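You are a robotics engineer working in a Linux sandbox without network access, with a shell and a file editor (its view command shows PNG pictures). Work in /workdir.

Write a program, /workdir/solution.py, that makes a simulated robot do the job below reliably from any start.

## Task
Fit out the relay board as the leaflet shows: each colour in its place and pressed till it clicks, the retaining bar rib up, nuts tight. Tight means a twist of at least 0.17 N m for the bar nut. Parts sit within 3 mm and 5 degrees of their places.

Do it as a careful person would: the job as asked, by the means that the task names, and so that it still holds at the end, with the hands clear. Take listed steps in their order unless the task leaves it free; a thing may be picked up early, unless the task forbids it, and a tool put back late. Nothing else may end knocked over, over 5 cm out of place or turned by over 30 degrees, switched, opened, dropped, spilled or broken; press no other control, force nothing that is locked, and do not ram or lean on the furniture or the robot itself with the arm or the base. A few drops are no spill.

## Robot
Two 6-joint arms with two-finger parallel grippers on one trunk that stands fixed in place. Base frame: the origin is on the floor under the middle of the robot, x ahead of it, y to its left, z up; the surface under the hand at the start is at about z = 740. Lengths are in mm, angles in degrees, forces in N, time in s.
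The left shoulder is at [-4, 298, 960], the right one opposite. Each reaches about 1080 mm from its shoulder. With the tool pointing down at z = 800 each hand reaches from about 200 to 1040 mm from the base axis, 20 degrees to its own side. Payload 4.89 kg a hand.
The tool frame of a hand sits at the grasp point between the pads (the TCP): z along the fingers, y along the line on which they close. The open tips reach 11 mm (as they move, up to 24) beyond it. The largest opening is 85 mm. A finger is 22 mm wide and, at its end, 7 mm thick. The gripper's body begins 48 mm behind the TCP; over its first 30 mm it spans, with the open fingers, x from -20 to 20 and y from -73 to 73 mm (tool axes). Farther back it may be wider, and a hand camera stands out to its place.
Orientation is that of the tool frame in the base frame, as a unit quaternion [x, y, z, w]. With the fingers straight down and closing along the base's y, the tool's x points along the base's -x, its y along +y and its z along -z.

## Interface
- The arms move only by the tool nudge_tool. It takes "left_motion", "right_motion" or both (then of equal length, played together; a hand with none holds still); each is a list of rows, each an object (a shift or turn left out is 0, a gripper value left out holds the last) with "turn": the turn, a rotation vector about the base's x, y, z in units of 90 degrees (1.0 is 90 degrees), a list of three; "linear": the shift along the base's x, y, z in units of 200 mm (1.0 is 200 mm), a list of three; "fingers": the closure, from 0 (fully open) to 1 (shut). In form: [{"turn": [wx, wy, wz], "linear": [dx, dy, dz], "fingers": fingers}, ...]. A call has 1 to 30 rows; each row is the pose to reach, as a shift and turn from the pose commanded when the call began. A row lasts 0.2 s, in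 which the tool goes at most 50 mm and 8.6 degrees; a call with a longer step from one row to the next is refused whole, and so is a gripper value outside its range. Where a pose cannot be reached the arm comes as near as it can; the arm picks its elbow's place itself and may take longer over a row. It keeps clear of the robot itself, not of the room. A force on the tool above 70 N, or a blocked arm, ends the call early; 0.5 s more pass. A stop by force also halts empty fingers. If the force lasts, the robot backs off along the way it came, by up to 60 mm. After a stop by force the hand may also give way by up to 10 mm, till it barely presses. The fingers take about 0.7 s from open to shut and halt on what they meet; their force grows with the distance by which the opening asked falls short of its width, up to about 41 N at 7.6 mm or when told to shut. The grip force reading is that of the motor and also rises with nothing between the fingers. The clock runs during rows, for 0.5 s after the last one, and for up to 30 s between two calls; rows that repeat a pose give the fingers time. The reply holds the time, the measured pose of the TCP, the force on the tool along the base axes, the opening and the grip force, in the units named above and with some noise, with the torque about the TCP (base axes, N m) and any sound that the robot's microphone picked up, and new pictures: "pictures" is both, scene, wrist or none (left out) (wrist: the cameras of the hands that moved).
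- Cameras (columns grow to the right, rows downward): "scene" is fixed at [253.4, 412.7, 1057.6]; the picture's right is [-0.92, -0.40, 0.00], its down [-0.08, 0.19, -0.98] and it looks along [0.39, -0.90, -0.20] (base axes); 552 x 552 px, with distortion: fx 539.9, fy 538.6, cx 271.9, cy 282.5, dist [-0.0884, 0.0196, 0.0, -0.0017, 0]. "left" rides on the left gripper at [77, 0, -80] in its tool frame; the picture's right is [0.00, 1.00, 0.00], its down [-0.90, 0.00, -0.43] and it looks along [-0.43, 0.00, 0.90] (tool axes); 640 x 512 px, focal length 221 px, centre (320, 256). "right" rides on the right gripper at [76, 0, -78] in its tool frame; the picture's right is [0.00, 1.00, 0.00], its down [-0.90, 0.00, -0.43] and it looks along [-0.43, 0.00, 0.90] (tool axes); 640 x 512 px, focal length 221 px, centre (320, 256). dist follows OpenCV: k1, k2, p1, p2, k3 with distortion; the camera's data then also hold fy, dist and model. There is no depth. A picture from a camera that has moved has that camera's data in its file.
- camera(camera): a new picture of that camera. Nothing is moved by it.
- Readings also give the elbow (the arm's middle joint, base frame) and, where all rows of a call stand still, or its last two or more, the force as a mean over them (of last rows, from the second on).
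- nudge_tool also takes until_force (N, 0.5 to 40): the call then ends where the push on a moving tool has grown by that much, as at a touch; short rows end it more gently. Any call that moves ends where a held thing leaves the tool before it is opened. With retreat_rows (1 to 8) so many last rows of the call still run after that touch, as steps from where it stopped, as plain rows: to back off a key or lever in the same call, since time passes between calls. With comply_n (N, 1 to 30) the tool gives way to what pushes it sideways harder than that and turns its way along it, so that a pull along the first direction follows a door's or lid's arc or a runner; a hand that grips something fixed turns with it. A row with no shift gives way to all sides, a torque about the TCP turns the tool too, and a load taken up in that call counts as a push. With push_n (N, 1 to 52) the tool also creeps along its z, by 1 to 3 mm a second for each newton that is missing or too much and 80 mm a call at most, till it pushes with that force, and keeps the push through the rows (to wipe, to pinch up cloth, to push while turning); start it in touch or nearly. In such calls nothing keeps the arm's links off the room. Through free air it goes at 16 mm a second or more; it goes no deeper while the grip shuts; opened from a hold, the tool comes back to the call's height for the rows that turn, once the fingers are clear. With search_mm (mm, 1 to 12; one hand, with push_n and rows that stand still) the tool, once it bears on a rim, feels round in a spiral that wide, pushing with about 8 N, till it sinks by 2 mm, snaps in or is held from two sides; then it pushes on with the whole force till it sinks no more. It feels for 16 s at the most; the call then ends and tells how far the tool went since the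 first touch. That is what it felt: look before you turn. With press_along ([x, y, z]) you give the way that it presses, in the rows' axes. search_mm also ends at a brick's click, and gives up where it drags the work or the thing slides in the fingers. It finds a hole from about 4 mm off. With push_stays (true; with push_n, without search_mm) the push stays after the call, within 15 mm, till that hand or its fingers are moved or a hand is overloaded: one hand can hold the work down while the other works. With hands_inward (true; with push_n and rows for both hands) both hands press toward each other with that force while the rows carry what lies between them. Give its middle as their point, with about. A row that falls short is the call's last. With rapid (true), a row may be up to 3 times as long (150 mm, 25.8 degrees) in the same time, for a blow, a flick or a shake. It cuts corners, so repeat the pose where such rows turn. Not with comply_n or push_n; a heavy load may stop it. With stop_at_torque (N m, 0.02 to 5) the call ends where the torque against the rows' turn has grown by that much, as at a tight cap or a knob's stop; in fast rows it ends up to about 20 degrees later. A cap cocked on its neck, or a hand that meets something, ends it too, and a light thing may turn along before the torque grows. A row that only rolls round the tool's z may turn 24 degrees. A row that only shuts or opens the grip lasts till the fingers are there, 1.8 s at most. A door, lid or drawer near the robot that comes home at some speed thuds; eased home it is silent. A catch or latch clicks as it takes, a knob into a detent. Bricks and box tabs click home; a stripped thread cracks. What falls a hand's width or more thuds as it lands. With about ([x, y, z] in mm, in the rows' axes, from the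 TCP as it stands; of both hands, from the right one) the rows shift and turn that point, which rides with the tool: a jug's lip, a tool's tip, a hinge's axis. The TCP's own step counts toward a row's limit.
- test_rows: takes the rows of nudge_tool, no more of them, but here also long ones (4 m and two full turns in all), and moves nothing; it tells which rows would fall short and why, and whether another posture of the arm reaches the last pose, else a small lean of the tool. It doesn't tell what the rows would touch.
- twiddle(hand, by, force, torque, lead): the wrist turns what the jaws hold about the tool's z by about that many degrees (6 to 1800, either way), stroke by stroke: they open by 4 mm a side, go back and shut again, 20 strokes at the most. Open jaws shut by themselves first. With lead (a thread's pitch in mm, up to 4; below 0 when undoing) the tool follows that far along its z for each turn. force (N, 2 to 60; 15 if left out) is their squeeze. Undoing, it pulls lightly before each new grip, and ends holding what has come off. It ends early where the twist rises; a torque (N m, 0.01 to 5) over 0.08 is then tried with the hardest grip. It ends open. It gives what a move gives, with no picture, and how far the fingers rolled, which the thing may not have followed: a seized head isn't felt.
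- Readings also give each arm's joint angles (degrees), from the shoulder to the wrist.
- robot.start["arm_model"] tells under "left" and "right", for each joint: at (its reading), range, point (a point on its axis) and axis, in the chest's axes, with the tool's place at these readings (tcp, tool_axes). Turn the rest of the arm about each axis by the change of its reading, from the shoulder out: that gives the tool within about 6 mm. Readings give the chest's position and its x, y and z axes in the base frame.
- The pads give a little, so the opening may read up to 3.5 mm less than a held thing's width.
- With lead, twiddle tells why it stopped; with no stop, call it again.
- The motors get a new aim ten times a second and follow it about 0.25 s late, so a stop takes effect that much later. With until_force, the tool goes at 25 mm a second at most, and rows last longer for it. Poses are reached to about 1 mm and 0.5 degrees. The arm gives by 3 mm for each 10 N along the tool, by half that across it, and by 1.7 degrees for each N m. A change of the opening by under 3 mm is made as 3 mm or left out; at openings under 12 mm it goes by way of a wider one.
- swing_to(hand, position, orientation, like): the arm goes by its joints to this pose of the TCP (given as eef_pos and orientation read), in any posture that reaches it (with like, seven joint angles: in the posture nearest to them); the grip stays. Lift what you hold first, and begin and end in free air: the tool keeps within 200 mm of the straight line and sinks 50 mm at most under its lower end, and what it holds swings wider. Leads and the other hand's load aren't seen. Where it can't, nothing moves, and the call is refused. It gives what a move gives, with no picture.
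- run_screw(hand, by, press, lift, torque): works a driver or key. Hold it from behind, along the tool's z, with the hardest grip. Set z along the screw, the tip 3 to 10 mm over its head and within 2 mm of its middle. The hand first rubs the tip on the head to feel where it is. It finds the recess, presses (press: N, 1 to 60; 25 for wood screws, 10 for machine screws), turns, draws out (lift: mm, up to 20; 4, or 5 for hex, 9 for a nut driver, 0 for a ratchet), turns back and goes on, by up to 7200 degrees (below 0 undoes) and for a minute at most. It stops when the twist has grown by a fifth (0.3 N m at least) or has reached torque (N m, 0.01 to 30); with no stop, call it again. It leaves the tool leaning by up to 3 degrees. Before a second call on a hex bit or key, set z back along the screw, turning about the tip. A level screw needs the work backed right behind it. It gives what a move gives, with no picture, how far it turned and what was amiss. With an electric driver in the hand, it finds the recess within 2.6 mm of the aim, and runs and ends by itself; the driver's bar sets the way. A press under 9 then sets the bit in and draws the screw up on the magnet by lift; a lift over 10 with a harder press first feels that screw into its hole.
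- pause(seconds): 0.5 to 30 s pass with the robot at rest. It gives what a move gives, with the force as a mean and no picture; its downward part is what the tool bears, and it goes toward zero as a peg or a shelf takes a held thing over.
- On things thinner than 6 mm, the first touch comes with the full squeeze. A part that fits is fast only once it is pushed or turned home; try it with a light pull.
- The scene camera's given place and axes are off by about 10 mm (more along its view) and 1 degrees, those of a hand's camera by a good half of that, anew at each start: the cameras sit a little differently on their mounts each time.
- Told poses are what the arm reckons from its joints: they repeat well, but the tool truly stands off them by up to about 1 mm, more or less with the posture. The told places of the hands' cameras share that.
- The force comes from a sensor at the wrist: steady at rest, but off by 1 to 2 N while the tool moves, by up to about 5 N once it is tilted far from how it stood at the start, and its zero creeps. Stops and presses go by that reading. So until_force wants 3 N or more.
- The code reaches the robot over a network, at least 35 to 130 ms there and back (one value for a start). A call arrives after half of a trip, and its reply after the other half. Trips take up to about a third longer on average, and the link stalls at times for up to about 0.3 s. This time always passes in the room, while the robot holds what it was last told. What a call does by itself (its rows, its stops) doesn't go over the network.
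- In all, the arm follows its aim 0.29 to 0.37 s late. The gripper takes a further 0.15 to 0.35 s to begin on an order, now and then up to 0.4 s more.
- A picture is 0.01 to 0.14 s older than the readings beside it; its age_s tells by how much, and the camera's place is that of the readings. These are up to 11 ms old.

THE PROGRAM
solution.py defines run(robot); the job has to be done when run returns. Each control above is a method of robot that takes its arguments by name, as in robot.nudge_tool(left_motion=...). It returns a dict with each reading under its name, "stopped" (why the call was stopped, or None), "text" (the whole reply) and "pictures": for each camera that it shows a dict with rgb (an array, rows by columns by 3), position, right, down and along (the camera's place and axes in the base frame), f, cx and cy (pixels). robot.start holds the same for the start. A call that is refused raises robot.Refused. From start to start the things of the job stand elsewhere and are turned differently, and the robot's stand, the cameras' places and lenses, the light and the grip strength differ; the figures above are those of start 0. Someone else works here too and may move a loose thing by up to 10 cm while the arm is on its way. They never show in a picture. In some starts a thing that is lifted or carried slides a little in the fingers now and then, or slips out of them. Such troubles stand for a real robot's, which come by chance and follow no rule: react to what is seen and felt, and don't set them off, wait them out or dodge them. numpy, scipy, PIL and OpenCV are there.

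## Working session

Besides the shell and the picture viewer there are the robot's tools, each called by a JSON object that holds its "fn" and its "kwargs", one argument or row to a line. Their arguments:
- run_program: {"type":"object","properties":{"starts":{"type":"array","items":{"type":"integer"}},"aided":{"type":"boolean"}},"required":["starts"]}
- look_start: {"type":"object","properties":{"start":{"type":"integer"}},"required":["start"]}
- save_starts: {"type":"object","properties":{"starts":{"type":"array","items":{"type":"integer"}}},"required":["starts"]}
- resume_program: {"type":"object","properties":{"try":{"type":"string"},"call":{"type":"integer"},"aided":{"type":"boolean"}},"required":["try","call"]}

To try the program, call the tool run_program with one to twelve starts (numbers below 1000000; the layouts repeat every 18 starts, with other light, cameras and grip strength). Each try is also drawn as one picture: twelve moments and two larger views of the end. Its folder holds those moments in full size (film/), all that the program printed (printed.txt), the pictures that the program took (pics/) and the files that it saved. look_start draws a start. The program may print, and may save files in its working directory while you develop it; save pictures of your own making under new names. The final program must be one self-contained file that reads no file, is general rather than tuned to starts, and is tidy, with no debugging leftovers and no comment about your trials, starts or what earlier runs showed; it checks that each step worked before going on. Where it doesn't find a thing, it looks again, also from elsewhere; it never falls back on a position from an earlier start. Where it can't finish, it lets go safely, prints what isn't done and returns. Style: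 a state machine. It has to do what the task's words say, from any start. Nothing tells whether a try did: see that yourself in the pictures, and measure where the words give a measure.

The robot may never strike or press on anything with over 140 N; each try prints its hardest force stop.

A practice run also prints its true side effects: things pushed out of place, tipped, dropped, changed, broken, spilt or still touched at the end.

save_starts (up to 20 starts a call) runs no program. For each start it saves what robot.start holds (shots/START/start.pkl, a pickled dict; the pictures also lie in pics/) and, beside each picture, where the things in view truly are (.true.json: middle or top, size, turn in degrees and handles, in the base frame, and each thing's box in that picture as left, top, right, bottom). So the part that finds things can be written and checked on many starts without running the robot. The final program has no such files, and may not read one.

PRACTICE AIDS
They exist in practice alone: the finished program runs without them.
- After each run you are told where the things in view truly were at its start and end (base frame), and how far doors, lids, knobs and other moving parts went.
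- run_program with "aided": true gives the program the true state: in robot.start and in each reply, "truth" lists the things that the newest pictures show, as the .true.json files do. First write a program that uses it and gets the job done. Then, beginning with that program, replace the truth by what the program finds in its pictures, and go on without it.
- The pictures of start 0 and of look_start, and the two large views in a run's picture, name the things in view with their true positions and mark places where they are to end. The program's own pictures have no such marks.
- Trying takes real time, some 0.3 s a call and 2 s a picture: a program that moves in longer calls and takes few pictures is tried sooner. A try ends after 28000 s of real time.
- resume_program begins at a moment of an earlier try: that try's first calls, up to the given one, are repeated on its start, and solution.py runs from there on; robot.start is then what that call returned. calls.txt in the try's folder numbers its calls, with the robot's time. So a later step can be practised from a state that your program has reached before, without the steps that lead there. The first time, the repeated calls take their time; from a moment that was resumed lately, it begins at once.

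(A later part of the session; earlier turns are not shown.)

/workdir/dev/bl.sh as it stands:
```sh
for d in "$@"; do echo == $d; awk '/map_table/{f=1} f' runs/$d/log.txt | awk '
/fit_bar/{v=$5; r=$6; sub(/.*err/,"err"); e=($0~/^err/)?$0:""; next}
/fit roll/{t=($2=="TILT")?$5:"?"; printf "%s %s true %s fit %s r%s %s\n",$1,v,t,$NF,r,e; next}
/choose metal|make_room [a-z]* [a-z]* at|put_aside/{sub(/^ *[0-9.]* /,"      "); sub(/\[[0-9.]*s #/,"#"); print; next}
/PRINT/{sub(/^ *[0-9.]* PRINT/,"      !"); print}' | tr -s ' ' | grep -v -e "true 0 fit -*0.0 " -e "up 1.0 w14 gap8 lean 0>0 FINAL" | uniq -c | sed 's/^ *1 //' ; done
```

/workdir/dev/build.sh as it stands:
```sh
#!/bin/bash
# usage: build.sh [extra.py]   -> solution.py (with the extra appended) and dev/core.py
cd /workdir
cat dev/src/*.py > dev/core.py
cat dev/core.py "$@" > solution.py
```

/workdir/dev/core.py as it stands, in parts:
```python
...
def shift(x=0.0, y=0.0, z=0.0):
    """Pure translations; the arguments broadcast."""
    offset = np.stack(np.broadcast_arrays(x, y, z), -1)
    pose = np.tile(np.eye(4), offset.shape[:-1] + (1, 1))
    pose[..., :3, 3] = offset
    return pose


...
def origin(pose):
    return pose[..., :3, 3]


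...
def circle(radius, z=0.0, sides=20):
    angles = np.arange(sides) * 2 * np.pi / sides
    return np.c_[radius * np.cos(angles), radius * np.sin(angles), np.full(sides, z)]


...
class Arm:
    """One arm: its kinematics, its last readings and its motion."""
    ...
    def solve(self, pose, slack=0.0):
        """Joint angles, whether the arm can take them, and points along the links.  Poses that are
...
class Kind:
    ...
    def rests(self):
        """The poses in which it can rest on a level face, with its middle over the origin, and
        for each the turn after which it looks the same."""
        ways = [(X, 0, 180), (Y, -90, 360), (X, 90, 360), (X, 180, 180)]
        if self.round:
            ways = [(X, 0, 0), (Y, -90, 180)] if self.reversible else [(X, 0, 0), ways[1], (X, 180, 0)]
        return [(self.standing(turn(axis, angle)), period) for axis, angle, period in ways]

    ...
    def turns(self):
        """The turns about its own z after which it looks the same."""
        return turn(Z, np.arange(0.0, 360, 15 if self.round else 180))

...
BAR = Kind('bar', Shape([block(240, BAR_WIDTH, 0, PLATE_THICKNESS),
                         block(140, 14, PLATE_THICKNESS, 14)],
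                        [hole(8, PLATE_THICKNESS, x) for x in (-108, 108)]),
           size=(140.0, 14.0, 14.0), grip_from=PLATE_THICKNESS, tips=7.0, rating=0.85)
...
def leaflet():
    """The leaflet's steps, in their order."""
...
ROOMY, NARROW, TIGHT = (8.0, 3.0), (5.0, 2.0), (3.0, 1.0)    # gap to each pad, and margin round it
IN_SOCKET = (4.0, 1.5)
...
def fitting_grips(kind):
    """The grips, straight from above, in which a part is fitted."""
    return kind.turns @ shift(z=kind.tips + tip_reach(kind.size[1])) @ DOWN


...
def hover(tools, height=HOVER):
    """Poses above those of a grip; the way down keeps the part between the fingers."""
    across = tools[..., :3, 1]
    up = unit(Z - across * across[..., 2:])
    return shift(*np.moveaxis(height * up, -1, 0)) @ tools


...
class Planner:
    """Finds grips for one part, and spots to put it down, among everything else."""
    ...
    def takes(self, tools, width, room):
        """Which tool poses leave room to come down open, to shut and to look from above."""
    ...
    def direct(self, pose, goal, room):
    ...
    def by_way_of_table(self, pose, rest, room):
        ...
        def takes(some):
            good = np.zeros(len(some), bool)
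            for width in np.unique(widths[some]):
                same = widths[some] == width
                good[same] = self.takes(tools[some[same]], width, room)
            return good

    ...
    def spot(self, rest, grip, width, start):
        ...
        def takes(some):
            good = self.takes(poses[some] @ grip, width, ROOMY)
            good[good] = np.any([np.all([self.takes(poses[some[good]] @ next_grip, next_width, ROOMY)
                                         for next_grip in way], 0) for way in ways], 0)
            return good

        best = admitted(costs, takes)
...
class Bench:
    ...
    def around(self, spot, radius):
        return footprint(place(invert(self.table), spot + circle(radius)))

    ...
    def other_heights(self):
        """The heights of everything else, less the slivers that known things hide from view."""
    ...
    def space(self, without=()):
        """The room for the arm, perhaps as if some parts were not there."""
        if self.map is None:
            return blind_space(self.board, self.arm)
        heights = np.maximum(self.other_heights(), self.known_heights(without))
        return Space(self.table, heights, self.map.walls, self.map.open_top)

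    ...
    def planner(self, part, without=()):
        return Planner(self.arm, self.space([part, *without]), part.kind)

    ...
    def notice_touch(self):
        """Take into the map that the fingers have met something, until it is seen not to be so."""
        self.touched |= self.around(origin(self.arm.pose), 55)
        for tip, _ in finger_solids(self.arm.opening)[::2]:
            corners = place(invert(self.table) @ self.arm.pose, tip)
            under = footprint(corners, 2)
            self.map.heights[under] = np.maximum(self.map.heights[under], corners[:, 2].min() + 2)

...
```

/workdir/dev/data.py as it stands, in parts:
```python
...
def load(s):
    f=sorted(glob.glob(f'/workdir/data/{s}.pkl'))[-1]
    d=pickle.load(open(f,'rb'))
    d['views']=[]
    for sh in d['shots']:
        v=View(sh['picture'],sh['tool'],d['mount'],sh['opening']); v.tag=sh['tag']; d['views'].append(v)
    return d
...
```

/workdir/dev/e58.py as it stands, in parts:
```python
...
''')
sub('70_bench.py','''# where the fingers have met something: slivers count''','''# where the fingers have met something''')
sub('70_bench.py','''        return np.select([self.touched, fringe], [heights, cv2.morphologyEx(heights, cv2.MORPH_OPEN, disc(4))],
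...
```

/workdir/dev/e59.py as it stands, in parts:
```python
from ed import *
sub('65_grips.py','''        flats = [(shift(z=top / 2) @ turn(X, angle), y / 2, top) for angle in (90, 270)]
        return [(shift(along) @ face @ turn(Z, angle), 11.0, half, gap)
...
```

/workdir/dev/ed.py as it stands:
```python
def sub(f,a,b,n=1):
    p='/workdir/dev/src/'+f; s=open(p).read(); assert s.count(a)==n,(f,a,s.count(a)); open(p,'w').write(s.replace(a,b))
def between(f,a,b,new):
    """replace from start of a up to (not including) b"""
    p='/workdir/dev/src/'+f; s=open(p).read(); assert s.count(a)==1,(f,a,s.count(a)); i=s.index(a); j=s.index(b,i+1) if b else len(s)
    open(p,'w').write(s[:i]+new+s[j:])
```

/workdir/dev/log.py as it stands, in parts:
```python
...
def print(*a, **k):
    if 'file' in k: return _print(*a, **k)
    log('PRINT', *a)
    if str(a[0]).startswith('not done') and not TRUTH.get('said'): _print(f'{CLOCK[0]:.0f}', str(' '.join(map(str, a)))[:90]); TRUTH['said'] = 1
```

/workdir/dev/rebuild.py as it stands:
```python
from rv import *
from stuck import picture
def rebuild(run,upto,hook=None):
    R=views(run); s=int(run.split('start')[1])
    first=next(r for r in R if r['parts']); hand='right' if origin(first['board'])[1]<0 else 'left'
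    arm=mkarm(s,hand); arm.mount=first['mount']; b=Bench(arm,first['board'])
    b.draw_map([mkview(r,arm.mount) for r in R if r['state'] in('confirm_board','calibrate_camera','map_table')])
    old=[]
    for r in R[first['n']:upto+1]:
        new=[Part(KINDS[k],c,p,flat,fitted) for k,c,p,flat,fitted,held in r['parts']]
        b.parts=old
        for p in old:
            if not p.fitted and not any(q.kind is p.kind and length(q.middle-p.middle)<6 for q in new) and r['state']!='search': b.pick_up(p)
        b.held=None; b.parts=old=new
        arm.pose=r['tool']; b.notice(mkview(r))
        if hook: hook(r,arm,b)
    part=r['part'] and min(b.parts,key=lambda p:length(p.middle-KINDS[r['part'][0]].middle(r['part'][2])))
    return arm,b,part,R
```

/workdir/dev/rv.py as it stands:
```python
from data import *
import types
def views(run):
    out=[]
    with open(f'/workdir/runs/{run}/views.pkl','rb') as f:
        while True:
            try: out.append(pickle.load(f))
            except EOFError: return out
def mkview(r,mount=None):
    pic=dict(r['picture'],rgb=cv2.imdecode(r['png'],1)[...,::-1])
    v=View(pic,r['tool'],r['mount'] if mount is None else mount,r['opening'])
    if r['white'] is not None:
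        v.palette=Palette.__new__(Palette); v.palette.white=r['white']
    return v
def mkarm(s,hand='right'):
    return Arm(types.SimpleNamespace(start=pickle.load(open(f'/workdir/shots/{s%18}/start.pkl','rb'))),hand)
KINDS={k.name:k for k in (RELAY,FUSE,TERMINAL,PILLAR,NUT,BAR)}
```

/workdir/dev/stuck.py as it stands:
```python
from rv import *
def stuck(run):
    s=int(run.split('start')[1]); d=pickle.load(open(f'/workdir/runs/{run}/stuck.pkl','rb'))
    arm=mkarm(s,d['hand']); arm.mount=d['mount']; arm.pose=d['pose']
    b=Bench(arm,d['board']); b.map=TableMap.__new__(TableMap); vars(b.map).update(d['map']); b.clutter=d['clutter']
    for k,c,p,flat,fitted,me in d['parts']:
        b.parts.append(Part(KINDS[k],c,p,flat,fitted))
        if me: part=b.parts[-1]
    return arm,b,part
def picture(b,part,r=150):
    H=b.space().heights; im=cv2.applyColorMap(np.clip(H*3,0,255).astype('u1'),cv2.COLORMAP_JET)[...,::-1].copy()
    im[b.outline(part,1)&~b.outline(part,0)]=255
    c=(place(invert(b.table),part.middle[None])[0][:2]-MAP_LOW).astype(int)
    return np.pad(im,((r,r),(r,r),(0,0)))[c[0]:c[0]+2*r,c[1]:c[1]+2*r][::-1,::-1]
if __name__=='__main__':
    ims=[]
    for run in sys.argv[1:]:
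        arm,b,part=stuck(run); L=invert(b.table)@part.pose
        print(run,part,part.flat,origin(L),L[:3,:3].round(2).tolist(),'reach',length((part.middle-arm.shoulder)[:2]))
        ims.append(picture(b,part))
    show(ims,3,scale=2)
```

```bash
cd /workdir && cp -r dev/src bak/src_13 && ls runs | tail -30 && cat dev/t35.py | head -30 && sed -n 1,60p dev/src/40_board.py && cat dev/log.py
```

```text
035_start224
035_start256
035_start257
035_start258
035_start259
035_start260
035_start261
035_start262
036_start264
036_start265
036_start267
036_start270
036_start271
036_start273
037_start288
037_start290
037_start292
037_start294
037_start297
037_start298
037_start300
037_start301
038_start294
039_start294
040_start308
040_start309
040_start311
040_start312
040_start315
040_start320
from rv import *
cases=pickle.load(open('/workdir/data/bars.pkl','rb'))
def ground_of(r):
    b=Bench(None,r['board']); b.map=types.SimpleNamespace(walls=(-435,5000))
    b.parts=[Part(KINDS[k],c,p,flat,fitted) for k,c,p,flat,fitted,held in r['parts']]
    return b,b.ground()
if __name__=='__main__':
  for run,g,t in cases[int(sys.argv[1])::2]:
    b,ground=ground_of(g[0]); vs=b.screen([mkview(r) for r in g],'metal'); pose=g[0]['part'][2]
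    ax=pose[:3,0]; level=frame(ax,unit(np.cross(Z,ax)),np.cross(ax,unit(np.cross(Z,ax))),BAR.middle(pose))
    out=[]
    for roll in (0,35,-35,119,-119,180):
        best=[]
        for dz in (0,-8) if roll==180 else (0,):
            p,r=refine(vs,BAR,'metal',shift(z=dz)@level@turn(X,roll)@shift(z=-7),(5,3,5,8,2.5,1.2),level,9,ground)
            best.append(refine(vs,BAR,'metal',p,(1.5,1,1.5,5,0.7,0.4),p,6,ground))
        p,r=best_fit(best)
        out.append(f'{np.degrees(np.arccos(p[2,2])):3.0f}:{r:.2f}')
    print(run[:3],run[9:],g[0]['n'],'tilt',t['tilt'],*out,flush=True)


# ------------------------------------------------------------------------------------- board
# The board's frame lies on the middle of its face, with x toward the relays and y to the left.

TABLE_LEVEL = 740.0      # as told; it is measured before anything is taken
BOARD_HEIGHT = 14.0
BOARD_HALF = (77.0, 130.0)
CIRCUIT_HALF = (70.0, 118.0)
RIM_HEIGHT, RIM_WIDTH = 6.5, 3.2
RIM_REFLECTION = 4.0     # the rims seem to reach this far into the glossy face
STUD_HEIGHT = 62.0
STUDS = [np.array([42.2, y, 0.0]) for y in (108.0, -108.0)]


@dataclass
class Socket:
    name: str
    centre: np.ndarray
    half: tuple


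SOCKETS = [Socket(f'{letter}{k + 1}', np.array([x, ((count - 1) / 2 - k) * pitch, 0]), half)
           for letter, count, x, pitch, half in (('K', 4, 42.2, 48.0, (15.0, 11.9)),
                                                 ('F', 3, -4.7, 55.0, (8.1, 13.0)),
                                                 ('X', 4, -47.4, 52.0, (8.8, 13.2)))
           for k in range(count)]


def guess_board(views, middle, span, level, cell):
    """The likeliest pose of the board, and how well its green face matches there."""
    steps = np.arange(-span, span + 1, cell)
    points = np.stack(np.meshgrid(middle[0] + steps, middle[1] + steps, [level]), -1)[:, :, 0]
    total, seen = 0.0, 0.0
    for view in views:
        pixels = view.project(points)
        red, green, blue = np.moveaxis(sample(view.rgb, pixels), -1, 0)
        weight = sample(view.free, pixels) * (green > 30) / length(points - view.eye) ** 4
        total, seen = total + weight * (green - (red + blue) / 2) / (green + 10), seen + weight
    greenness = total / np.maximum(seen, 1e-20)
    greenness[seen == 0] = np.median(greenness[seen > 0])
    greenness = np.clip(greenness, -0.05, 0.5).astype(np.float32)
    half = int(160 / cell)
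    best = np.full(greenness.shape, -1.0)
    best_angle = np.zeros(greenness.shape)
    for angle in np.arange(-180.0, 180.0, cell):
        pattern = np.full((2 * half + 1,) * 2, 0.13, np.float32)
        layers = [(rectangle(*BOARD_HALF), 0.0), (rectangle(*CIRCUIT_HALF), 0.35)]
        for socket in SOCKETS:
            layers += [(rectangle(*socket.half) + socket.centre, 0.0),
                       (rectangle(*np.subtract(socket.half, 4.5)) + socket.centre, 0.3)]
        for outline, value in layers:
            fill_hull(pattern, place(turn(Z, angle), outline)[:, :2] / cell + half, value)
        padded = np.pad(greenness, half, constant_values=np.median(greenness))
        match = cv2.matchTemplate(padded, cv2.GaussianBlur(pattern, (0, 0), 1.0),
                                  cv2.TM_CCOEFF_NORMED)
        best_angle[match > best] = angle
        best = np.maximum(best, match)
    index = np.unravel_index(best.argmax(), best.shape)
    return shift(*points[index]) @ turn(Z, best_angle[index]), best[index]


# ---- development logging
import pickle, time, traceback
np.set_printoptions(precision=1, suppress=True, linewidth=200)
LOG = open('log.txt', 'w')
SHOTS = []
CLOCK = [0.0]
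STATE, JOB, TRUTH = [''], [None], {}
def log(*a):
    print(f'{CLOCK[0]:7.1f}', *a, file=LOG, flush=True)
_read = Arm.read
def read(self, reply):
    r = _read(self, reply)
    CLOCK[0] = reply.get('clock', 0)
    extra = [l[:200] for l in reply.get('text', '').split('\n') if l and not l.startswith(('left', 'right', 'chest', 'clock', 'pictures', 'truth'))]
    if reply is not self.robot.start: Arm.calls = getattr(Arm, 'calls', 0) + 1
    extra = [l for l in extra if not l.startswith(('hardest', 'stops so'))]
    if 'strokes' in reply: extra.append(repr(reply.get('fingers rolled')))
    job = JOB[0]
    where = origin(self.pose)
    if job and job.plan and STATE[0] not in ('take', 'approach', 'map_table'):
        where = f'{STATE[0]} off {(origin(job.held_pose) - origin(job.plan.target))} turn {length(turn_between(job.held_pose, job.plan.target)):.1f}'
    if extra and reply is not self.robot.start: log('      .', where, 'op', self.opening, extra)
    return r
Arm.read = read
_view = Arm.view
def view(self):
    v = _view(self)
    ok, jpg = cv2.imencode('.png', np.asarray(self.reply['pictures'][self.hand]['rgb'])[..., ::-1])
    pic = {k: w for k, w in self.reply['pictures'][self.hand].items() if k != 'rgb'}
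    v.number = len(SHOTS); SHOTS.append(0)
    job = JOB[0]; b = job and job.bench
    TRUTH['now'] = self.reply.get('truth') or []
    with open('views.pkl', 'ab') as f:
        pickle.dump(dict(n=v.number, png=jpg, picture=pic, tool=v.tool, opening=v.opening, mount=self.mount, state=STATE[0], clock=CLOCK[0], truth=self.reply.get('truth'),
            part=job and job.part and (job.part.kind.name, job.part.colour, job.part.pose), plan=job and job.plan and dict(vars(job.plan)),
            parts=b and [(p.kind.name, p.colour, p.pose, p.flat, p.fitted, p is b.held) for p in b.parts], step=job and job.todo and (job.step.kind.name, job.step.colour),
            board=b and b.board, white=b and b.palette and b.palette.white), f)
    return v
Arm.view = view
def true_err(kind, colour, pose):
    key = {'bar': 'retaining', 'nut': 'bar nut', 'pillar': 'pillar'}.get(kind.name, f'{colour} {kind.name}')
    ts = [t for t in TRUTH.get('now', []) if key in t['name'] and 'centre' in t]
    if not ts or pose is None: return ''
    mid = kind.middle(pose); t = min(ts, key=lambda t: length(mid - t['centre']))
    return f"err {mid - t['centre']}"
def true_tilt(part):
    ts = [t for t in TRUTH.get('now', []) if 'centre' in t]
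    t = ts and min(ts, key=lambda t: length(part.middle - t['centre']))
    return f"TILT {part} {t['tilt']} {t['foot_top_z']}" if t else ''
_refine = refine
def refine(views, kind, colour, pose, spread, axes=np.eye(4), *a, **k):
    p, r = _refine(views, kind, colour, pose, spread, axes, *a, **k)
    if STATE[0] in ('approach', 'carry', 'check'):
        log(f'   refine {STATE[0]} {kind.name} v{views[0].number} {r:.2f} shift', (kind.middle(p) - kind.middle(pose)) @ axes[:3, :3], 'turn', turn_between(pose, p) @ axes[:3, :3], true_err(kind, colour, p))
    return p, r
def spy(name):
    fn = globals()[name]
    def f(*a):
        p, r = fn(*a)
        if STATE[0] in ('search', 'study'):
            kind, colour = (BAR, 'metal') if 'bar' in name else (a[2], a[3]) if 'stray' in name else (a[1], a[2])
            if p is not None and not (STATE[0] == 'search' and name.startswith('fit')): log(f'   {name} {colour} {kind.name} v{a[0][0].number} {r:.2f} at', place(invert(JOB[0].bench.table), kind.middle(p)[None])[0], f'z-row {p[2, :3].round(2).tolist()}', true_err(kind, colour, p))
        return p, r
    globals()[name] = f
for _n in ('find_stray', 'find_bar', 'fit_bar', 'fit_flat', 'fit_freely'): spy(_n)
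def wrap_state(name):
    fn = getattr(Job, name)
    @functools.wraps(fn)
    def state(self, *a):
        JOB[0] = self; STATE[0] = name; t0 = time.process_time()
        try:
            nxt = fn(self, *a)
        except Exception as e:
            log(name, 'RAISED', repr(e)[:100], 'call', getattr(Arm, 'calls', 0))
            if not isinstance(e, (Trouble, self.robot.Refused)): log(traceback.format_exc())
            if name == 'make_room' and self.bench.map:
                b = self.bench
                pickle.dump(dict(map=vars(b.map), board=b.board, hand=self.arm.hand, mount=self.arm.mount, pose=self.arm.pose, clutter=b.clutter, parts=[(p.kind.name, p.colour, p.pose, p.flat, p.fitted, p is self.part) for p in b.parts]), open('stuck.pkl', 'wb'))
            raise
        info = ''
        if name in ('choose', 'make_room', 'put_aside') and self.plan and self.part and nxt in (self.approach, self.carry):
            p = self.plan; T = invert(self.bench.table)
            info = f'{self.part} at {place(T, self.part.middle[None])[0].round()} up {self.part.pose[2,2]:.1f} w{p.width:.0f} gap{p.room[0]:.0f} lean {lean(self.part.pose @ p.grip):.0f}>{lean(p.target @ p.grip):.0f} ' + ('FINAL' if p.final else 'TIP' if p.stroke is not None else f'to {origin(T @ p.target)[:2].round()} up {p.target[2,2]:.0f}')
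        elif name == 'map_table':
            info = f'board {origin(self.bench.board)} {heading(self.bench.board):.2f} mount {origin(self.arm.mount)} parts {len(self.bench.parts)}'
        elif name == 'study': info = f'flat {self.part.flat}'
        elif name == 'check': info = true_tilt(self.part)
        elif name == 'set_down': info = f'flat {self.part.flat}'
        elif self.arm: info = f'{origin(self.arm.pose)} op {self.arm.opening}'
        log(name, info, f'[{time.process_time() - t0:.1f}s #{getattr(Arm, "calls", 0)}]')
        return nxt
    setattr(Job, name, state)
for _n, _f in list(vars(Job).items()):
    if callable(_f) and _f.__doc__ and _n not in ('feel_table', 'run', 'let_go', 'adopt', 'above_target', 'lower_to_entry'): wrap_state(_n)
_print = print
def print(*a, **k):
    if 'file' in k: return _print(*a, **k)
    log('PRINT', *a)
    if str(a[0]).startswith('not done') and not TRUTH.get('said'): _print(f'{CLOCK[0]:.0f}', str(' '.join(map(str, a)))[:90]); TRUTH['said'] = 1
```

```bash
cd /workdir && bash dev/bl.sh 040_start311 | tail -60
```

```text
== 040_start311
136.7 v19 true 5 fit 0.0 r1.19 err [-0. -0.3 0.2]
 choose metal bar at [-130. 18. 16.] up 1.0 w14 gap8 lean 4>0 FINAL #27]
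 ! carry: dropped on purpose
213.3 v26 true 180 fit 180.0 r1.36 err [ 0.2 -0.6 0.2]
 choose metal bar at [-111. 10. 7.] up -1.0 w24 gap8 lean 5>5 to [ -60. -200.] up -1 #43]
271.3 v30 true 180 fit 180.0 r1.34 err [-0.2 -0.4 0.1]
 choose metal bar at [ -61. -199. 7.] up -1.0 w0 gap0 lean 0>61 TIP #56]
312.9 v34 true 180 fit 180.0 r1.34 err [-0.1 0.2 0.2]
 choose metal bar at [ -60. -199. 7.] up -1.0 w0 gap0 lean 0>61 TIP #64]
358.4 v38 true 180 fit 180.0 r1.34 err [-0.2 0.1 0.1]
 choose metal bar at [ -60. -199. 7.] up -1.0 w0 gap0 lean 0>61 TIP #72]
402.5 v42 true 180 fit 180.0 r1.33 err [ 0.2 -0.3 0.1]
 choose metal bar at [ -57. -197. 7.] up -1.0 w0 gap0 lean 0>61 TIP #80]
445.6 v46 true ? fit -180.0 r1.34 
 choose metal bar at [ -57. -198. 7.] up -1.0 w0 gap0 lean 0>61 TIP #88]
489.6 v50 true 180 fit 180.0 r1.33 err [ 0. -0.6 0.1]
 choose metal bar at [ -56. -198. 7.] up -1.0 w0 gap0 lean 0>61 TIP #96]
533.2 v54 true 119 fit -119.0 r0.92 err [-0.4 -1.2 -0.4]
 choose metal bar at [ -64. -203. 10.] up -0.5 w14 gap5 lean 29>35 to [ -36. -236.] up 1 #104]
 ! carry: dropped on purpose
668.6 v65 true 35 fit -34.0 r1.03 err [-0.2 -0.3 -0.5]
 choose metal bar at [-91. -70. 13.] up 0.8 w14 gap8 lean 34>0 to [ 0. -260.] up 1 #134]
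 ! carry: dropped on purpose
 make_room metal bar at [-94. -17. 7.] up 1.0 w14 gap3 lean 0>0 to [ 0. -260.] up 1 #163]
 ! take: the fingers met something beside the metal bar
 choose metal bar at [-95. -17. 7.] up 1.0 w14 gap3 lean 0>0 to [ 0. -260.] up 1 #174]
 choose metal bar at [ 0. -260. 7.] up 1.0 w14 gap8 lean 0>0 to [ 0. -260.] up 1 #187]
 choose metal bar at [ -0. -261. 7.] up 1.0 w14 gap8 lean 0>0 to [ 0. -260.] up 1 #200]
 choose metal bar at [ -0. -261. 7.] up 1.0 w14 gap8 lean 0>0 to [ 0. -260.] up 1 #213]
 choose metal bar at [ -0. -260. 7.] up 1.0 w14 gap8 lean 0>0 to [ 0. -260.] up 1 #226]
 choose metal bar at [ 1. -260. 7.] up 1.0 w14 gap8 lean 0>0 to [ 0. -260.] up 1 #239]
 choose metal bar at [ -0. -260. 7.] up 1.0 w14 gap8 lean 0>0 to [ 0. -260.] up 1 #252]
 choose metal bar at [ 0. -260. 7.] up 1.0 w14 gap8 lean 0>0 to [ 0. -260.] up 1 #265]
 choose metal bar at [ 0. -261. 7.] up 1.0 w14 gap8 lean 0>0 to [ 0. -260.] up 1 #278]
 choose metal bar at [ -0. -260. 7.] up 1.0 w14 gap8 lean 0>0 to [ 0. -260.] up 1 #291]
 choose metal bar at [ 0. -261. 7.] up 1.0 w14 gap8 lean 0>0 to [ 0. -260.] up 1 #304]
 choose metal bar at [ -0. -260. 7.] up 1.0 w14 gap8 lean 0>0 to [ 0. -260.] up 1 #317]
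 choose metal bar at [ -0. -261. 7.] up 1.0 w14 gap8 lean 0>0 to [ 0. -260.] up 1 #330]
 choose metal bar at [ -0. -260. 7.] up 1.0 w14 gap8 lean 0>0 to [ 0. -260.] up 1 #343]
 choose metal bar at [ -0. -260. 7.] up 1.0 w14 gap8 lean 0>0 to [ 0. -260.] up 1 #356]
 choose metal bar at [ 1. -261. 7.] up 1.0 w14 gap8 lean 0>0 to [ 0. -260.] up 1 #369]
 choose metal bar at [ -0. -261. 7.] up 1.0 w14 gap8 lean 0>0 to [ 0. -260.] up 1 #382]
 choose metal bar at [ 0. -260. 7.] up 1.0 w14 gap8 lean 0>0 to [ 0. -260.] up 1 #395]
 choose metal bar at [ -0. -261. 7.] up 1.0 w14 gap8 lean 0>0 to [ 0. -260.] up 1 #408]
 choose metal bar at [ 0. -260. 7.] up 1.0 w14 gap8 lean 0>0 to [ 0. -260.] up 1 #421]
 choose metal bar at [ 0. -261. 7.] up 1.0 w14 gap8 lean 0>0 to [ 0. -260.] up 1 #434]
 choose metal bar at [ 0. -260. 7.] up 1.0 w14 gap8 lean 0>0 to [ 0. -260.] up 1 #447]
 choose metal bar at [ -0. -260. 7.] up 1.0 w14 gap8 lean 0>0 to [ 0. -260.] up 1 #460]
 choose metal bar at [ -0. -261. 7.] up 1.0 w14 gap8 lean 0>0 to [ 0. -260.] up 1 #473]
 choose metal bar at [ -0. -261. 7.] up 1.0 w14 gap8 lean 0>0 to [ 0. -260.] up 1 #486]
 choose metal bar at [ -0. -260. 7.] up 1.0 w14 gap8 lean 0>0 to [ 0. -260.] up 1 #499]
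 choose metal bar at [ 0. -260. 7.] up 1.0 w14 gap8 lean 0>0 to [ 0. -260.] up 1 #512]
 ! not done: metal bar on the pillars
```

```bash
cd /workdir && cat dev/lean.py; grep -n -A14 "make_room metal" runs/040_start311/log.txt | cut -c1-220 | head -60
```

```text
# ---- development: lean the bar on the holder or the board on purpose, again and again
RNG = np.random.default_rng(int(abs(time.time() * 1000)) % 100000)
_init = Job.__init__
def init(self, robot):
    _init(self, robot)
    self.todo = self.todo[13:14]
Job.__init__ = init
_ways = ways_to_rest
def ways_to_rest(kind, pose):
    ways = _ways(kind, pose)
    return [ways[1], ways[0], ways[2]] if 0.4 < pose[2, 2] < 0.92 and RNG.random() < 0.6 else ways
_carry = Job.carry
def carry(self):
    bench, arm, part, plan = self.bench, self.arm, self.part, self.plan
    log('   HELD', arm.opening, 'of', round(plan.width, 1), true_tilt(part))
    if plan.final:
        self.setbacks = self.states = self.vain_searches = 0
        if CLOCK[0] > 1100:
            self.todo = []
            return self.put_aside
        load = place(invert(plan.grip), part.kind.shape.surface)
        space = bench.space()
        spots = []
        for x, y, yaw, ox, oy in ((-77, 0, 90, -1, 0), (0, 130, 0, 0, 1), (0, -130, 0, 0, -1), (77, 0, 90, 1, 0), (-154, 0, 90, -1, 0), (-154, 0, 90, -1, 0), (-136, 0, 90, 1, 0)):
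          for along in RNG.uniform(-80, 80, 4):
            out = np.array([ox, oy, 0.0])
            land = place(bench.board @ shift(*np.array([x, y, 0]) + out * 26) @ turn(Z, yaw) @ shift(along), rectangle(120, 12))
            room = space.room(skin(land, land + Z, 8)[None])[0][0]
            for k in (0, 180):
                spots.append((min(room, 8) + RNG.uniform(0, 6), bench.board @ shift(*np.array([x, y, 4]) + out * RNG.uniform(6, 10)) @ turn(Z, yaw) @ shift(along) @ turn(Z, k) @ plan.grip))
        for _, goal in sorted(spots, key=lambda s: -s[0]):
            if space.admits(arm, goal[None], 30, 2, load)[0] and route(arm, space, arm.pose, hover(goal), [14], load) is not None:
                bench.go(hover(goal), load=load, look=False)
                arm.feel(goal, 3, 5)
                arm.set_fingers(30)
                log('DROP', part, 'at', place(invert(bench.table), origin(arm.pose)[None])[0])
                raise Trouble('dropped on purpose')
        self.todo = []
        return self.put_aside
    return _carry(self)
carry.__name__ = 'carry'
Job.carry = carry
SETBACKS = 6
_study = Job.study
def study(self):
    nxt = _study(self)
    log('   ', true_tilt(self.part), 'fit roll', np.degrees(np.arctan2(self.part.pose[2, 1], self.part.pose[2, 2])).round())
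    return nxt
study.__name__ = 'study'
Job.study = study
141:  796.1 make_room metal bar at [-94. -17.   7.] up 1.0 w14 gap3 lean 0>0 to [   0. -260.] up 1 [2.4s #163]
142-  809.6    refine approach bar v79 1.16 shift [ 0.2 -0.2 -0.1] turn [-0.2 -0.  -0. ] err [-0.7 -0.1  0. ]
143-  809.6 approach [ 733.5 -298.6  819.8] op 19.2 [2.2s #164]
144-  816.7       . [ 734.  -297.6  775.7] op 19.2 ["stopped in row 17 (right hand): the force on the tool changed by as much as was asked; the commanded pose now lies on the row's line, as far along as the tool got"]
145-  816.7 take RAISED Trouble('the fingers met something beside the metal bar') call 166
146-  816.7 PRINT take: the fingers met something beside the metal bar
147-  820.8 recover [ 733.6 -297.9  848.1] op 19.2 [0.0s #168]
148-  836.6    find_bar metal bar v80 1.17 at [-95.2 -17.3   7.2] z-row [0.0, 0.0, 1.0] err [-0.8 -0.2  0.2]
149-  836.6 search [ 731.4 -309.5  915.3] op 85.2 [13.4s #171]
150-  836.6 choose [ 731.4 -309.5  915.3] op 85.2 [0.0s #171]
151-  862.3    fit_bar metal bar v83 1.19 at [-95.1 -17.3   7.3] z-row [0.0, 0.0, 1.0] err [-0.7 -0.2  0.2]
152-  862.3 study flat False [12.4s #174]
153-  862.3     TILT metal bar 0 [740.0, 754.0] fit roll 0.0
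154-  862.3 choose metal bar at [-95. -17.   7.] up 1.0 w14 gap3 lean 0>0 to [   0. -260.] up 1 [3.2s #174]
155-  875.8    refine approach bar v86 1.18 shift [ 0.3 -0.1  0. ] turn [-1.1  0.  -0.1] err [-0.6  0.1  0.2]
```

```bash
cd /workdir && cat > dev/t52.py <<'E'
from rebuild import *
def hook(r,arm,b):
    if r['n']==79:
        arm.pose=r['tool'].copy(); arm.pose[:3,3]=[734,-297.6,775.7]; arm.opening=19.2; b.notice_touch()
    if r['n']>=70:
        h=b.other_heights(); m=b.around(origin(b.table),200)
        goal=b.board@leaflet()[13].place
        bar=[p for p in b.parts if p.kind is BAR]
        pl=Planner(arm,b.space(bar),BAR)
        print(r['n'],r['state'],h[m].max(),(h[m]>45).sum(),pl.takes(goal@BAR.turns@fitting_grips(BAR)[0],14,IN_SOCKET),flush=True)
arm,b,part,R=rebuild('040_start311',96,hook)
print(part.pose.round(1)); print(b.planner(part).direct(part.pose,b.board@leaflet()[13].place,ROOMY) is not None)
print(R[96]['step'],R[96]['plan']['final'],[ (p[0],p[4]) for p in R[96]['parts']])
E
dev/py dev/t52.py; sed -n 155,185p runs/040_start311/log.txt | cut -c1-200
```

```text
70 study 58 340 [ True  True]
71 study 58 340 [ True  True]
72 approach 58 340 [ True  True]
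73 search 58 340 [ True  True]
74 search 58 340 [ True  True]
75 search 58 340 [ True  True]
76 study 58 340 [ True  True]
77 study 58 340 [ True  True]
78 study 58 340 [ True  True]
79 approach 58 340 [ True  True]
80 search 58 340 [ True  True]
81 search 58 340 [ True  True]
82 search 58 340 [ True  True]
83 study 58 340 [ True  True]
84 study 58 340 [ True  True]
85 study 58 340 [ True  True]
86 approach 58 340 [ True  True]
87 study 58 340 [ True  True]
88 study 58 340 [ True  True]
89 study 58 340 [ True  True]
90 approach 58 340 [ True  True]
91 study 58 340 [ True  True]
92 study 58 340 [ True  True]
93 study 58 340 [ True  True]
94 approach 58 340 [ True  True]
95 study 58 340 [ True  True]
96 study 58 340 [ True  True]
[[  -0.7   -0.7    0.   830.5]
 [   0.7   -0.7    0.  -570.9]
 [   0.     0.     1.   740. ]
 [   0.     0.     0.     1. ]]
True
('bar', 'metal') False [('relay', False), ('relay', False), ('relay', False), ('relay', False), ('fuse', False), ('fuse', False), ('fuse', False), ('terminal', False), ('terminal', False), ('terminal', False), ('terminal', False), ('pillar', False), ('pillar', False), ('nut', False), ('nut', False), ('bar', False)]
  875.8    refine approach bar v86 1.18 shift [ 0.3 -0.1  0. ] turn [-1.1  0.  -0.1] err [-0.6  0.1  0.2]
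  875.8 approach [ 734.1 -269.5  818.9] op 20.0 [2.8s #175]
  887.2 take [ 733.  -269.2  818.1] op 14.0 [0.1s #179]
  887.2    HELD 14.0 of 14.0 TILT metal bar 0 [740.0, 754.0]
  890.1 carry [ 788.7 -529.6  819.6] op 14.0 [0.4s #180]
  897.7       . set_down off [0.4 0.1 0.6] turn 0.3 op 14.0 ["stopped in row 20 (right hand): the force on the tool changed by as much as was asked; the commanded pose now lies on the row's line, as f
  901.1 set_down flat False [0.0s #184]
  901.1 choose [ 789.  -529.3  820. ] op 30.4 [0.0s #184]
  913.1    fit_bar metal bar v87 1.14 at [   0.2 -260.3    7.2] z-row [-0.0, -0.0, 1.0] err [-0.3 -0.2  0.1]
  913.1 study flat False [12.8s #187]
  913.1     TILT metal bar 0 [740.0, 754.0] fit roll -0.0
  913.1 choose metal bar at [   0. -260.    7.] up 1.0 w14 gap8 lean 0>0 to [   0. -260.] up 1 [1.4s #187]
  925.5    refine approach bar v90 1.15 shift [ 0.1 -0.1 -0.1] turn [-0. -0.  0.] err [-0.3 -0.1  0. ]
  925.5 approach [ 820.  -560.4  818.8] op 30.0 [3.1s #188]
  937.5 take [ 820.2 -560.5  819. ] op 14.0 [0.1s #192]
  937.5    HELD 14.0 of 14.0 TILT metal bar 0 [740.0, 754.0]
  939.2 carry [ 820.4 -560.4  818.5] op 14.0 [0.4s #193]
  946.8       . set_down off [-0.1 -0.3 -0.1] turn 0.2 op 14.0 ["stopped in row 20 (right hand): the force on the tool changed by as much as was asked; the commanded pose now lies on the row's line, a
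  950.4 set_down flat False [0.0s #197]
  950.4 choose [ 819.7 -560.6  819.2] op 30.4 [0.0s #197]
  962.4    fit_bar metal bar v91 1.15 at [  -0.4 -260.7    7.2] z-row [0.0, 0.0, 1.0] err [-1.  -0.6  0.1]
  962.4 study flat False [13.6s #200]
  962.4     TILT metal bar 0 [740.0, 754.0] fit roll 0.0
  962.4 choose metal bar at [  -0. -261.    7.] up 1.0 w14 gap8 lean 0>0 to [   0. -260.] up 1 [1.5s #200]
  976.0    refine approach bar v94 1.14 shift [-0.  -0.1 -0.1] turn [-0.2  0.   0. ] err [-0.9 -0.5  0.1]
  976.0 approach [ 819.6 -560.8  819.3] op 30.0 [3.0s #201]
  987.3 take [ 819.1 -560.8  819.3] op 14.0 [0.1s #205]
  987.3    HELD 14.0 of 14.0 TILT metal bar 0 [740.0, 754.0]
  989.0 carry [ 819.6 -560.4  818.9] op 14.0 [0.3s #206]
  995.8       . set_down off [-0.2 -0.3  0.3] turn 0.3 op 14.0 ["stopped in row 17 (right hand): the force on the tool changed by as much as was asked; the commanded pose now lies on the row's line, a
  999.2 set_down flat False [0.0s #210]
```

{"fn": "save_starts", "kwargs": {
  "starts": [311]
}}

```text
shots/311: start.pkl, pics/000_scene.true.json, pics/000_right.true.json, pics/000_left.true.json
```

```bash
cd /workdir && cat > dev/t53.py <<'E'
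from rv import *
R=views('040_start311')
for s in (5,311):
    arm=Arm(types.SimpleNamespace(start=pickle.load(open(f'/workdir/shots/{s}/start.pkl','rb'))),'right')
    for n in (90,94,98):
        pose=R[n]['part'][2]
        tools=shift(z=35)@hover(pose@fitting_grips(BAR))
        planned=shift(z=35)@hover(R[n]['plan']['target']@fitting_grips(BAR))
        print(s,n,[arm.solve(tools,k)[1].tolist() for k in (-2,0,0.5,2)],'planned',arm.solve(planned)[1],arm.solve(tools)[0].round())
E
sleep 20; ls shots/311; dev/py dev/t53.py
```

```text
pics
start.pkl
5 90 [[True, True], [True, True], [True, True], [True, True]] planned [ True  True] [[ -21.   47.   65.  113.   90. -156.]
 [ -21.   47.   65.  113.   90.   24.]]
5 94 [[True, True], [True, True], [True, True], [True, True]] planned [ True  True] [[ -21.   47.   66.  113.   90. -156.]
 [ -21.   47.   66.  113.   90.   24.]]
5 98 [[True, True], [True, True], [True, True], [True, True]] planned [ True  True] [[ -21.   47.   65.  113.   90. -156.]
 [ -21.   47.   65.  113.   90.   24.]]
311 90 [[True, True], [True, True], [True, True], [True, True]] planned [ True  True] [[ -21.   47.   65.  113.   90. -156.]
 [ -21.   47.   65.  113.   90.   24.]]
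311 94 [[True, True], [True, True], [True, True], [True, True]] planned [ True  True] [[ -21.   47.   66.  113.   90. -156.]
 [ -21.   47.   66.  113.   90.   24.]]
311 98 [[True, True], [True, True], [True, True], [True, True]] planned [ True  True] [[ -21.   47.   65.  113.   90. -156.]
 [ -21.   47.   65.  113.   90.   24.]]
```

```bash
cd /workdir && cat > dev/t52.py <<'E'
from rebuild import *
def hook(r,arm,b):
    if r['n']==79:
        arm.pose=r['tool'].copy(); arm.pose[:3,3]=[734,-297.6,775.7]; arm.opening=19.2; b.notice_touch()
arm,b,part,R=rebuild('040_start311',93,hook)
np.set_printoptions(precision=2,suppress=True)
pose=R[94]['part'][2]; print(pose); print(R[94]['plan']['grip']); print(R[94]['plan']['target'])
part.pose=pose
pl=b.planner(part); goal=b.board@leaflet()[13].place
print('walls',b.map.walls,'board',origin(b.board))
p=pl.by_way_of_table(pose,BAR.rests[0][0],ROOMY); print(p.grip,p.target)
print(pl.takes(pose@fitting_grips(BAR),14,ROOMY),pl.direct(pose,goal,ROOMY) is not None)
for dx in (-3,-1,0,1,3):
  print(dx,[pl.takes(shift(dx,dy)@pose@fitting_grips(BAR),14,ROOMY).tolist() for dy in (-3,-1,0,1,3)])
E
dev/py dev/t52.py
```

```text
[[  -0.71   -0.71    0.    830.04]
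 [   0.71   -0.71   -0.   -571.59]
 [   0.      0.      1.    740.16]
 [   0.      0.      0.      1.  ]]
[[ 1.   -0.   -0.   15.  ]
 [-0.   -1.    0.   -0.  ]
 [-0.    0.   -1.   30.79]
 [ 0.    0.    0.    1.  ]]
[[  -0.71   -0.71    0.    830.48]
 [   0.71   -0.71    0.   -570.92]
 [   0.      0.      1.    739.98]
 [   0.      0.      0.      1.  ]]
walls (np.float64(-435.0), 5000.0) board [ 830.39 -310.92  753.93]
[[ 1.   -0.   -0.   15.  ]
 [-0.   -1.    0.   -0.  ]
 [-0.    0.   -1.   30.79]
 [ 0.    0.    0.    1.  ]] [[  -0.71   -0.71    0.    830.48]
 [   0.71   -0.71    0.   -570.92]
 [   0.      0.      1.    739.98]
 [   0.      0.      0.      1.  ]]
[False False] False
-3 [[False, False], [False, False], [False, False], [True, True], [True, True]]
-1 [[False, False], [False, False], [False, False], [True, True], [True, True]]
0 [[False, False], [False, False], [False, False], [True, True], [True, True]]
1 [[False, False], [False, False], [False, False], [True, True], [True, True]]
3 [[False, False], [False, False], [False, False], [True, True], [True, True]]
```

```bash
cd /workdir/dev && cat > e60.py <<'E'
from ed import *
sub('65_grips.py','''            good[good] = np.any([np.all([self.takes(poses[some[good]] @ next_grip, next_width, ROOMY)
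                                         for next_grip in way], 0) for way in ways], 0)
            return good
''','''            for error in shift(*circle(5, sides=3).T):       # it will lie a little off the spot
                lying = error @ poses[some[good]]
                good[good] = np.any([np.all([self.takes(lying @ next_grip, next_width, ROOMY)
                                             for next_grip in way], 0) for way in ways], 0)
            return good
''')
sub('70_bench.py','''        """Take into the map that the fingers have met something, until it is seen not to be so."""
        self.touched |=''','''        """Take into the map that the fingers have met something, until it is seen not to be so.
        A second touch in the same place rules that grip out."""
        if (self.touched & self.around(origin(self.arm.pose), 1)).any():
            self.arm.missed.append(self.arm.pose)
        self.touched |=''')
E
../dev/py e60.py 2>/dev/null || python3 e60.py; cd .. && dev/build.sh && grep -n "def circle" -A6 dev/core.py && bash dev/bl.sh 040_start312 | tail -22; grep -n "find_bar\|RAISED" runs/040_start312/log.txt | tail -20 | cut -c1-200
```

```text
107:def circle(radius, z=0.0, sides=20):
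108-    angles = np.arange(sides) * 2 * np.pi / sides
109-    return np.c_[radius * np.cos(angles), radius * np.sin(angles), np.full(sides, z)]
110-
111-
112-def skin(first, second, spacing):
113-    """Points all over the convex solid that lies between two matching outlines."""
125.3 v17 true 44 fit -41.0 r1.02 err [ 0. -0.1 0.3]
 choose metal bar at [-167. -80. 13.] up 0.8 w14 gap5 lean 41>5 to [-180. -260.] up 1 #23]
 ! carry: dropped on purpose
262.6 v28 true ? fit 180.0 r1.30 
 choose metal bar at [ -62. -169. 7.] up -1.0 w24 gap8 lean 5>5 to [-180. -240.] up -1 #52]
317.9 v32 true 180 fit -180.0 r1.36 err [0.2 0.6 0.3]
 choose metal bar at [-180. -240. 7.] up -1.0 w0 gap0 lean 0>61 TIP #65]
357.5 v36 true 180 fit -180.0 r1.35 err [0.2 0.7 0.3]
 choose metal bar at [-180. -239. 7.] up -1.0 w0 gap0 lean 0>61 TIP #73]
399.7 v40 true 119 fit -119.0 r1.09 err [-0.3 -0. 0. ]
 choose metal bar at [-172. -239. 10.] up -0.5 w14 gap8 lean 29>35 to [-166. -240.] up 1 #81]
 ! take: a move was stopped: stopped in row 6 (right hand): the held thing left the tool; the commanded pose is now the measured one
 ! study: the metal bar is not where it seemed to be
552.6 v53 true 0 fit 119.0 r0.66 err [101.9 265.8 7. ]
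 make_room black nut at [-97. -76. 8.] up 1.0 w24 gap5 lean 0>0 to [ -20. -220.] up 1 #101]
 ! make_room: there is no way to take the metal bar
      2  ! search: the metal bar is not to be seen
915.7 v93 true 90 fit 119.0 r0.59 err [252. 252.8 13.8]
 make_room blue relay at [105. -57. 10.] up 0.0 w28 gap5 lean 25>65 to [-80. 320.] up 1 #154]
 make_room white pillar at [137. 75. 23.] up 1.0 w16 gap8 lean 5>5 to [ -0. 240.] up 1 #164]
 ! make_room: there is no way to take the metal bar
 ! not done: metal bar on the pillars
31:  234.2    find_bar metal bar v25 1.31 at [ -62.4 -168.8    7.1] z-row [-0.0, -0.0, -1.0] 
69:  418.5 take RAISED Trouble('a move was stopped: stopped in row 6 (right hand): the held thing left the tool; the comman call 86
72:  437.5    find_bar metal bar v44 0.86 at [-83.  -17.7  15. ] z-row [-0.01, 0.87, -0.48] err [100.2 224.5   5. ]
76:  482.3 study RAISED Trouble('the metal bar is not where it seemed to be') call 94
79:  508.1    find_bar metal bar v50 0.66 at [-81.6  56.2  14.9] z-row [0.02, 0.87, -0.48] err [101.6 298.4   5. ]
95:  608.9 make_room RAISED Trouble('there is no way to take the metal bar') call 111
98:  646.0    find_bar metal bar v57 0.64 at [-80.8   3.1  24.8] z-row [0.0, -0.98, -0.2] err [102.4 245.3  14.9]
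99:  719.3    find_bar metal bar v60 0.51 at [-69.2  13.6  21.1] z-row [-0.0, 0.0, 1.0] err [114.  255.8  11.2]
100:  719.3 search RAISED Trouble('the metal bar is not to be seen') call 127
103:  796.1    find_bar metal bar v71 0.56 at [-56.  652.7  16.4] z-row [-0.07, 0.0, 1.0] err [126.9 894.9   6.5]
104:  796.1 search RAISED Trouble('the metal bar is not to be seen') call 139
107:  871.0    find_bar metal bar v82 0.53 at [70.6  5.3 36.3] z-row [0.0, 0.68, 0.73] err [253.8 247.6  26.4]
132: 1031.2 make_room RAISED Trouble('there is no way to take the metal bar') call 174
```

```bash
cd /workdir && cat dev/t50.py; dev/py dev/t50.py 040_start312 44 45 46 50 51 52
```

```text
from rv import *
R=views(sys.argv[1]); ns=list(map(int,sys.argv[2:]))
ims=[cv2.imdecode(R[n]['png'],1) for n in ns]
for n in ns: print(n,R[n]['state'],origin(R[n]['tool']).round(),[ (t['centre'],t['tilt'],t['yaw']) for t in R[n]['truth'] or [] if 'retaining' in t['name']])
while len(ims)%2: ims.append(ims[0]*0)
cv2.imwrite('/tmp/m.png',np.vstack([np.hstack(ims[k:k+2]) for k in range(0,len(ims),2)]))
44 search [ 508. -548.  940.] [([497.0, -553.0, 750.0], 119, -92.0)]
45 search [ 478. -575.  938.] [([497.0, -553.0, 750.0], 119, -92.0)]
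46 search [ 480. -523.  938.] [([497.0, -553.0, 750.0], 119, -92.0)]
50 search [ 618. -327.  939.] [([497.0, -553.0, 750.0], 119, -92.0)]
51 search [ 589. -354.  938.] [([497.0, -553.0, 750.0], 119, -92.0)]
52 search [ 591. -302.  937.] [([497.0, -553.0, 750.0], 119, -92.0)]
```

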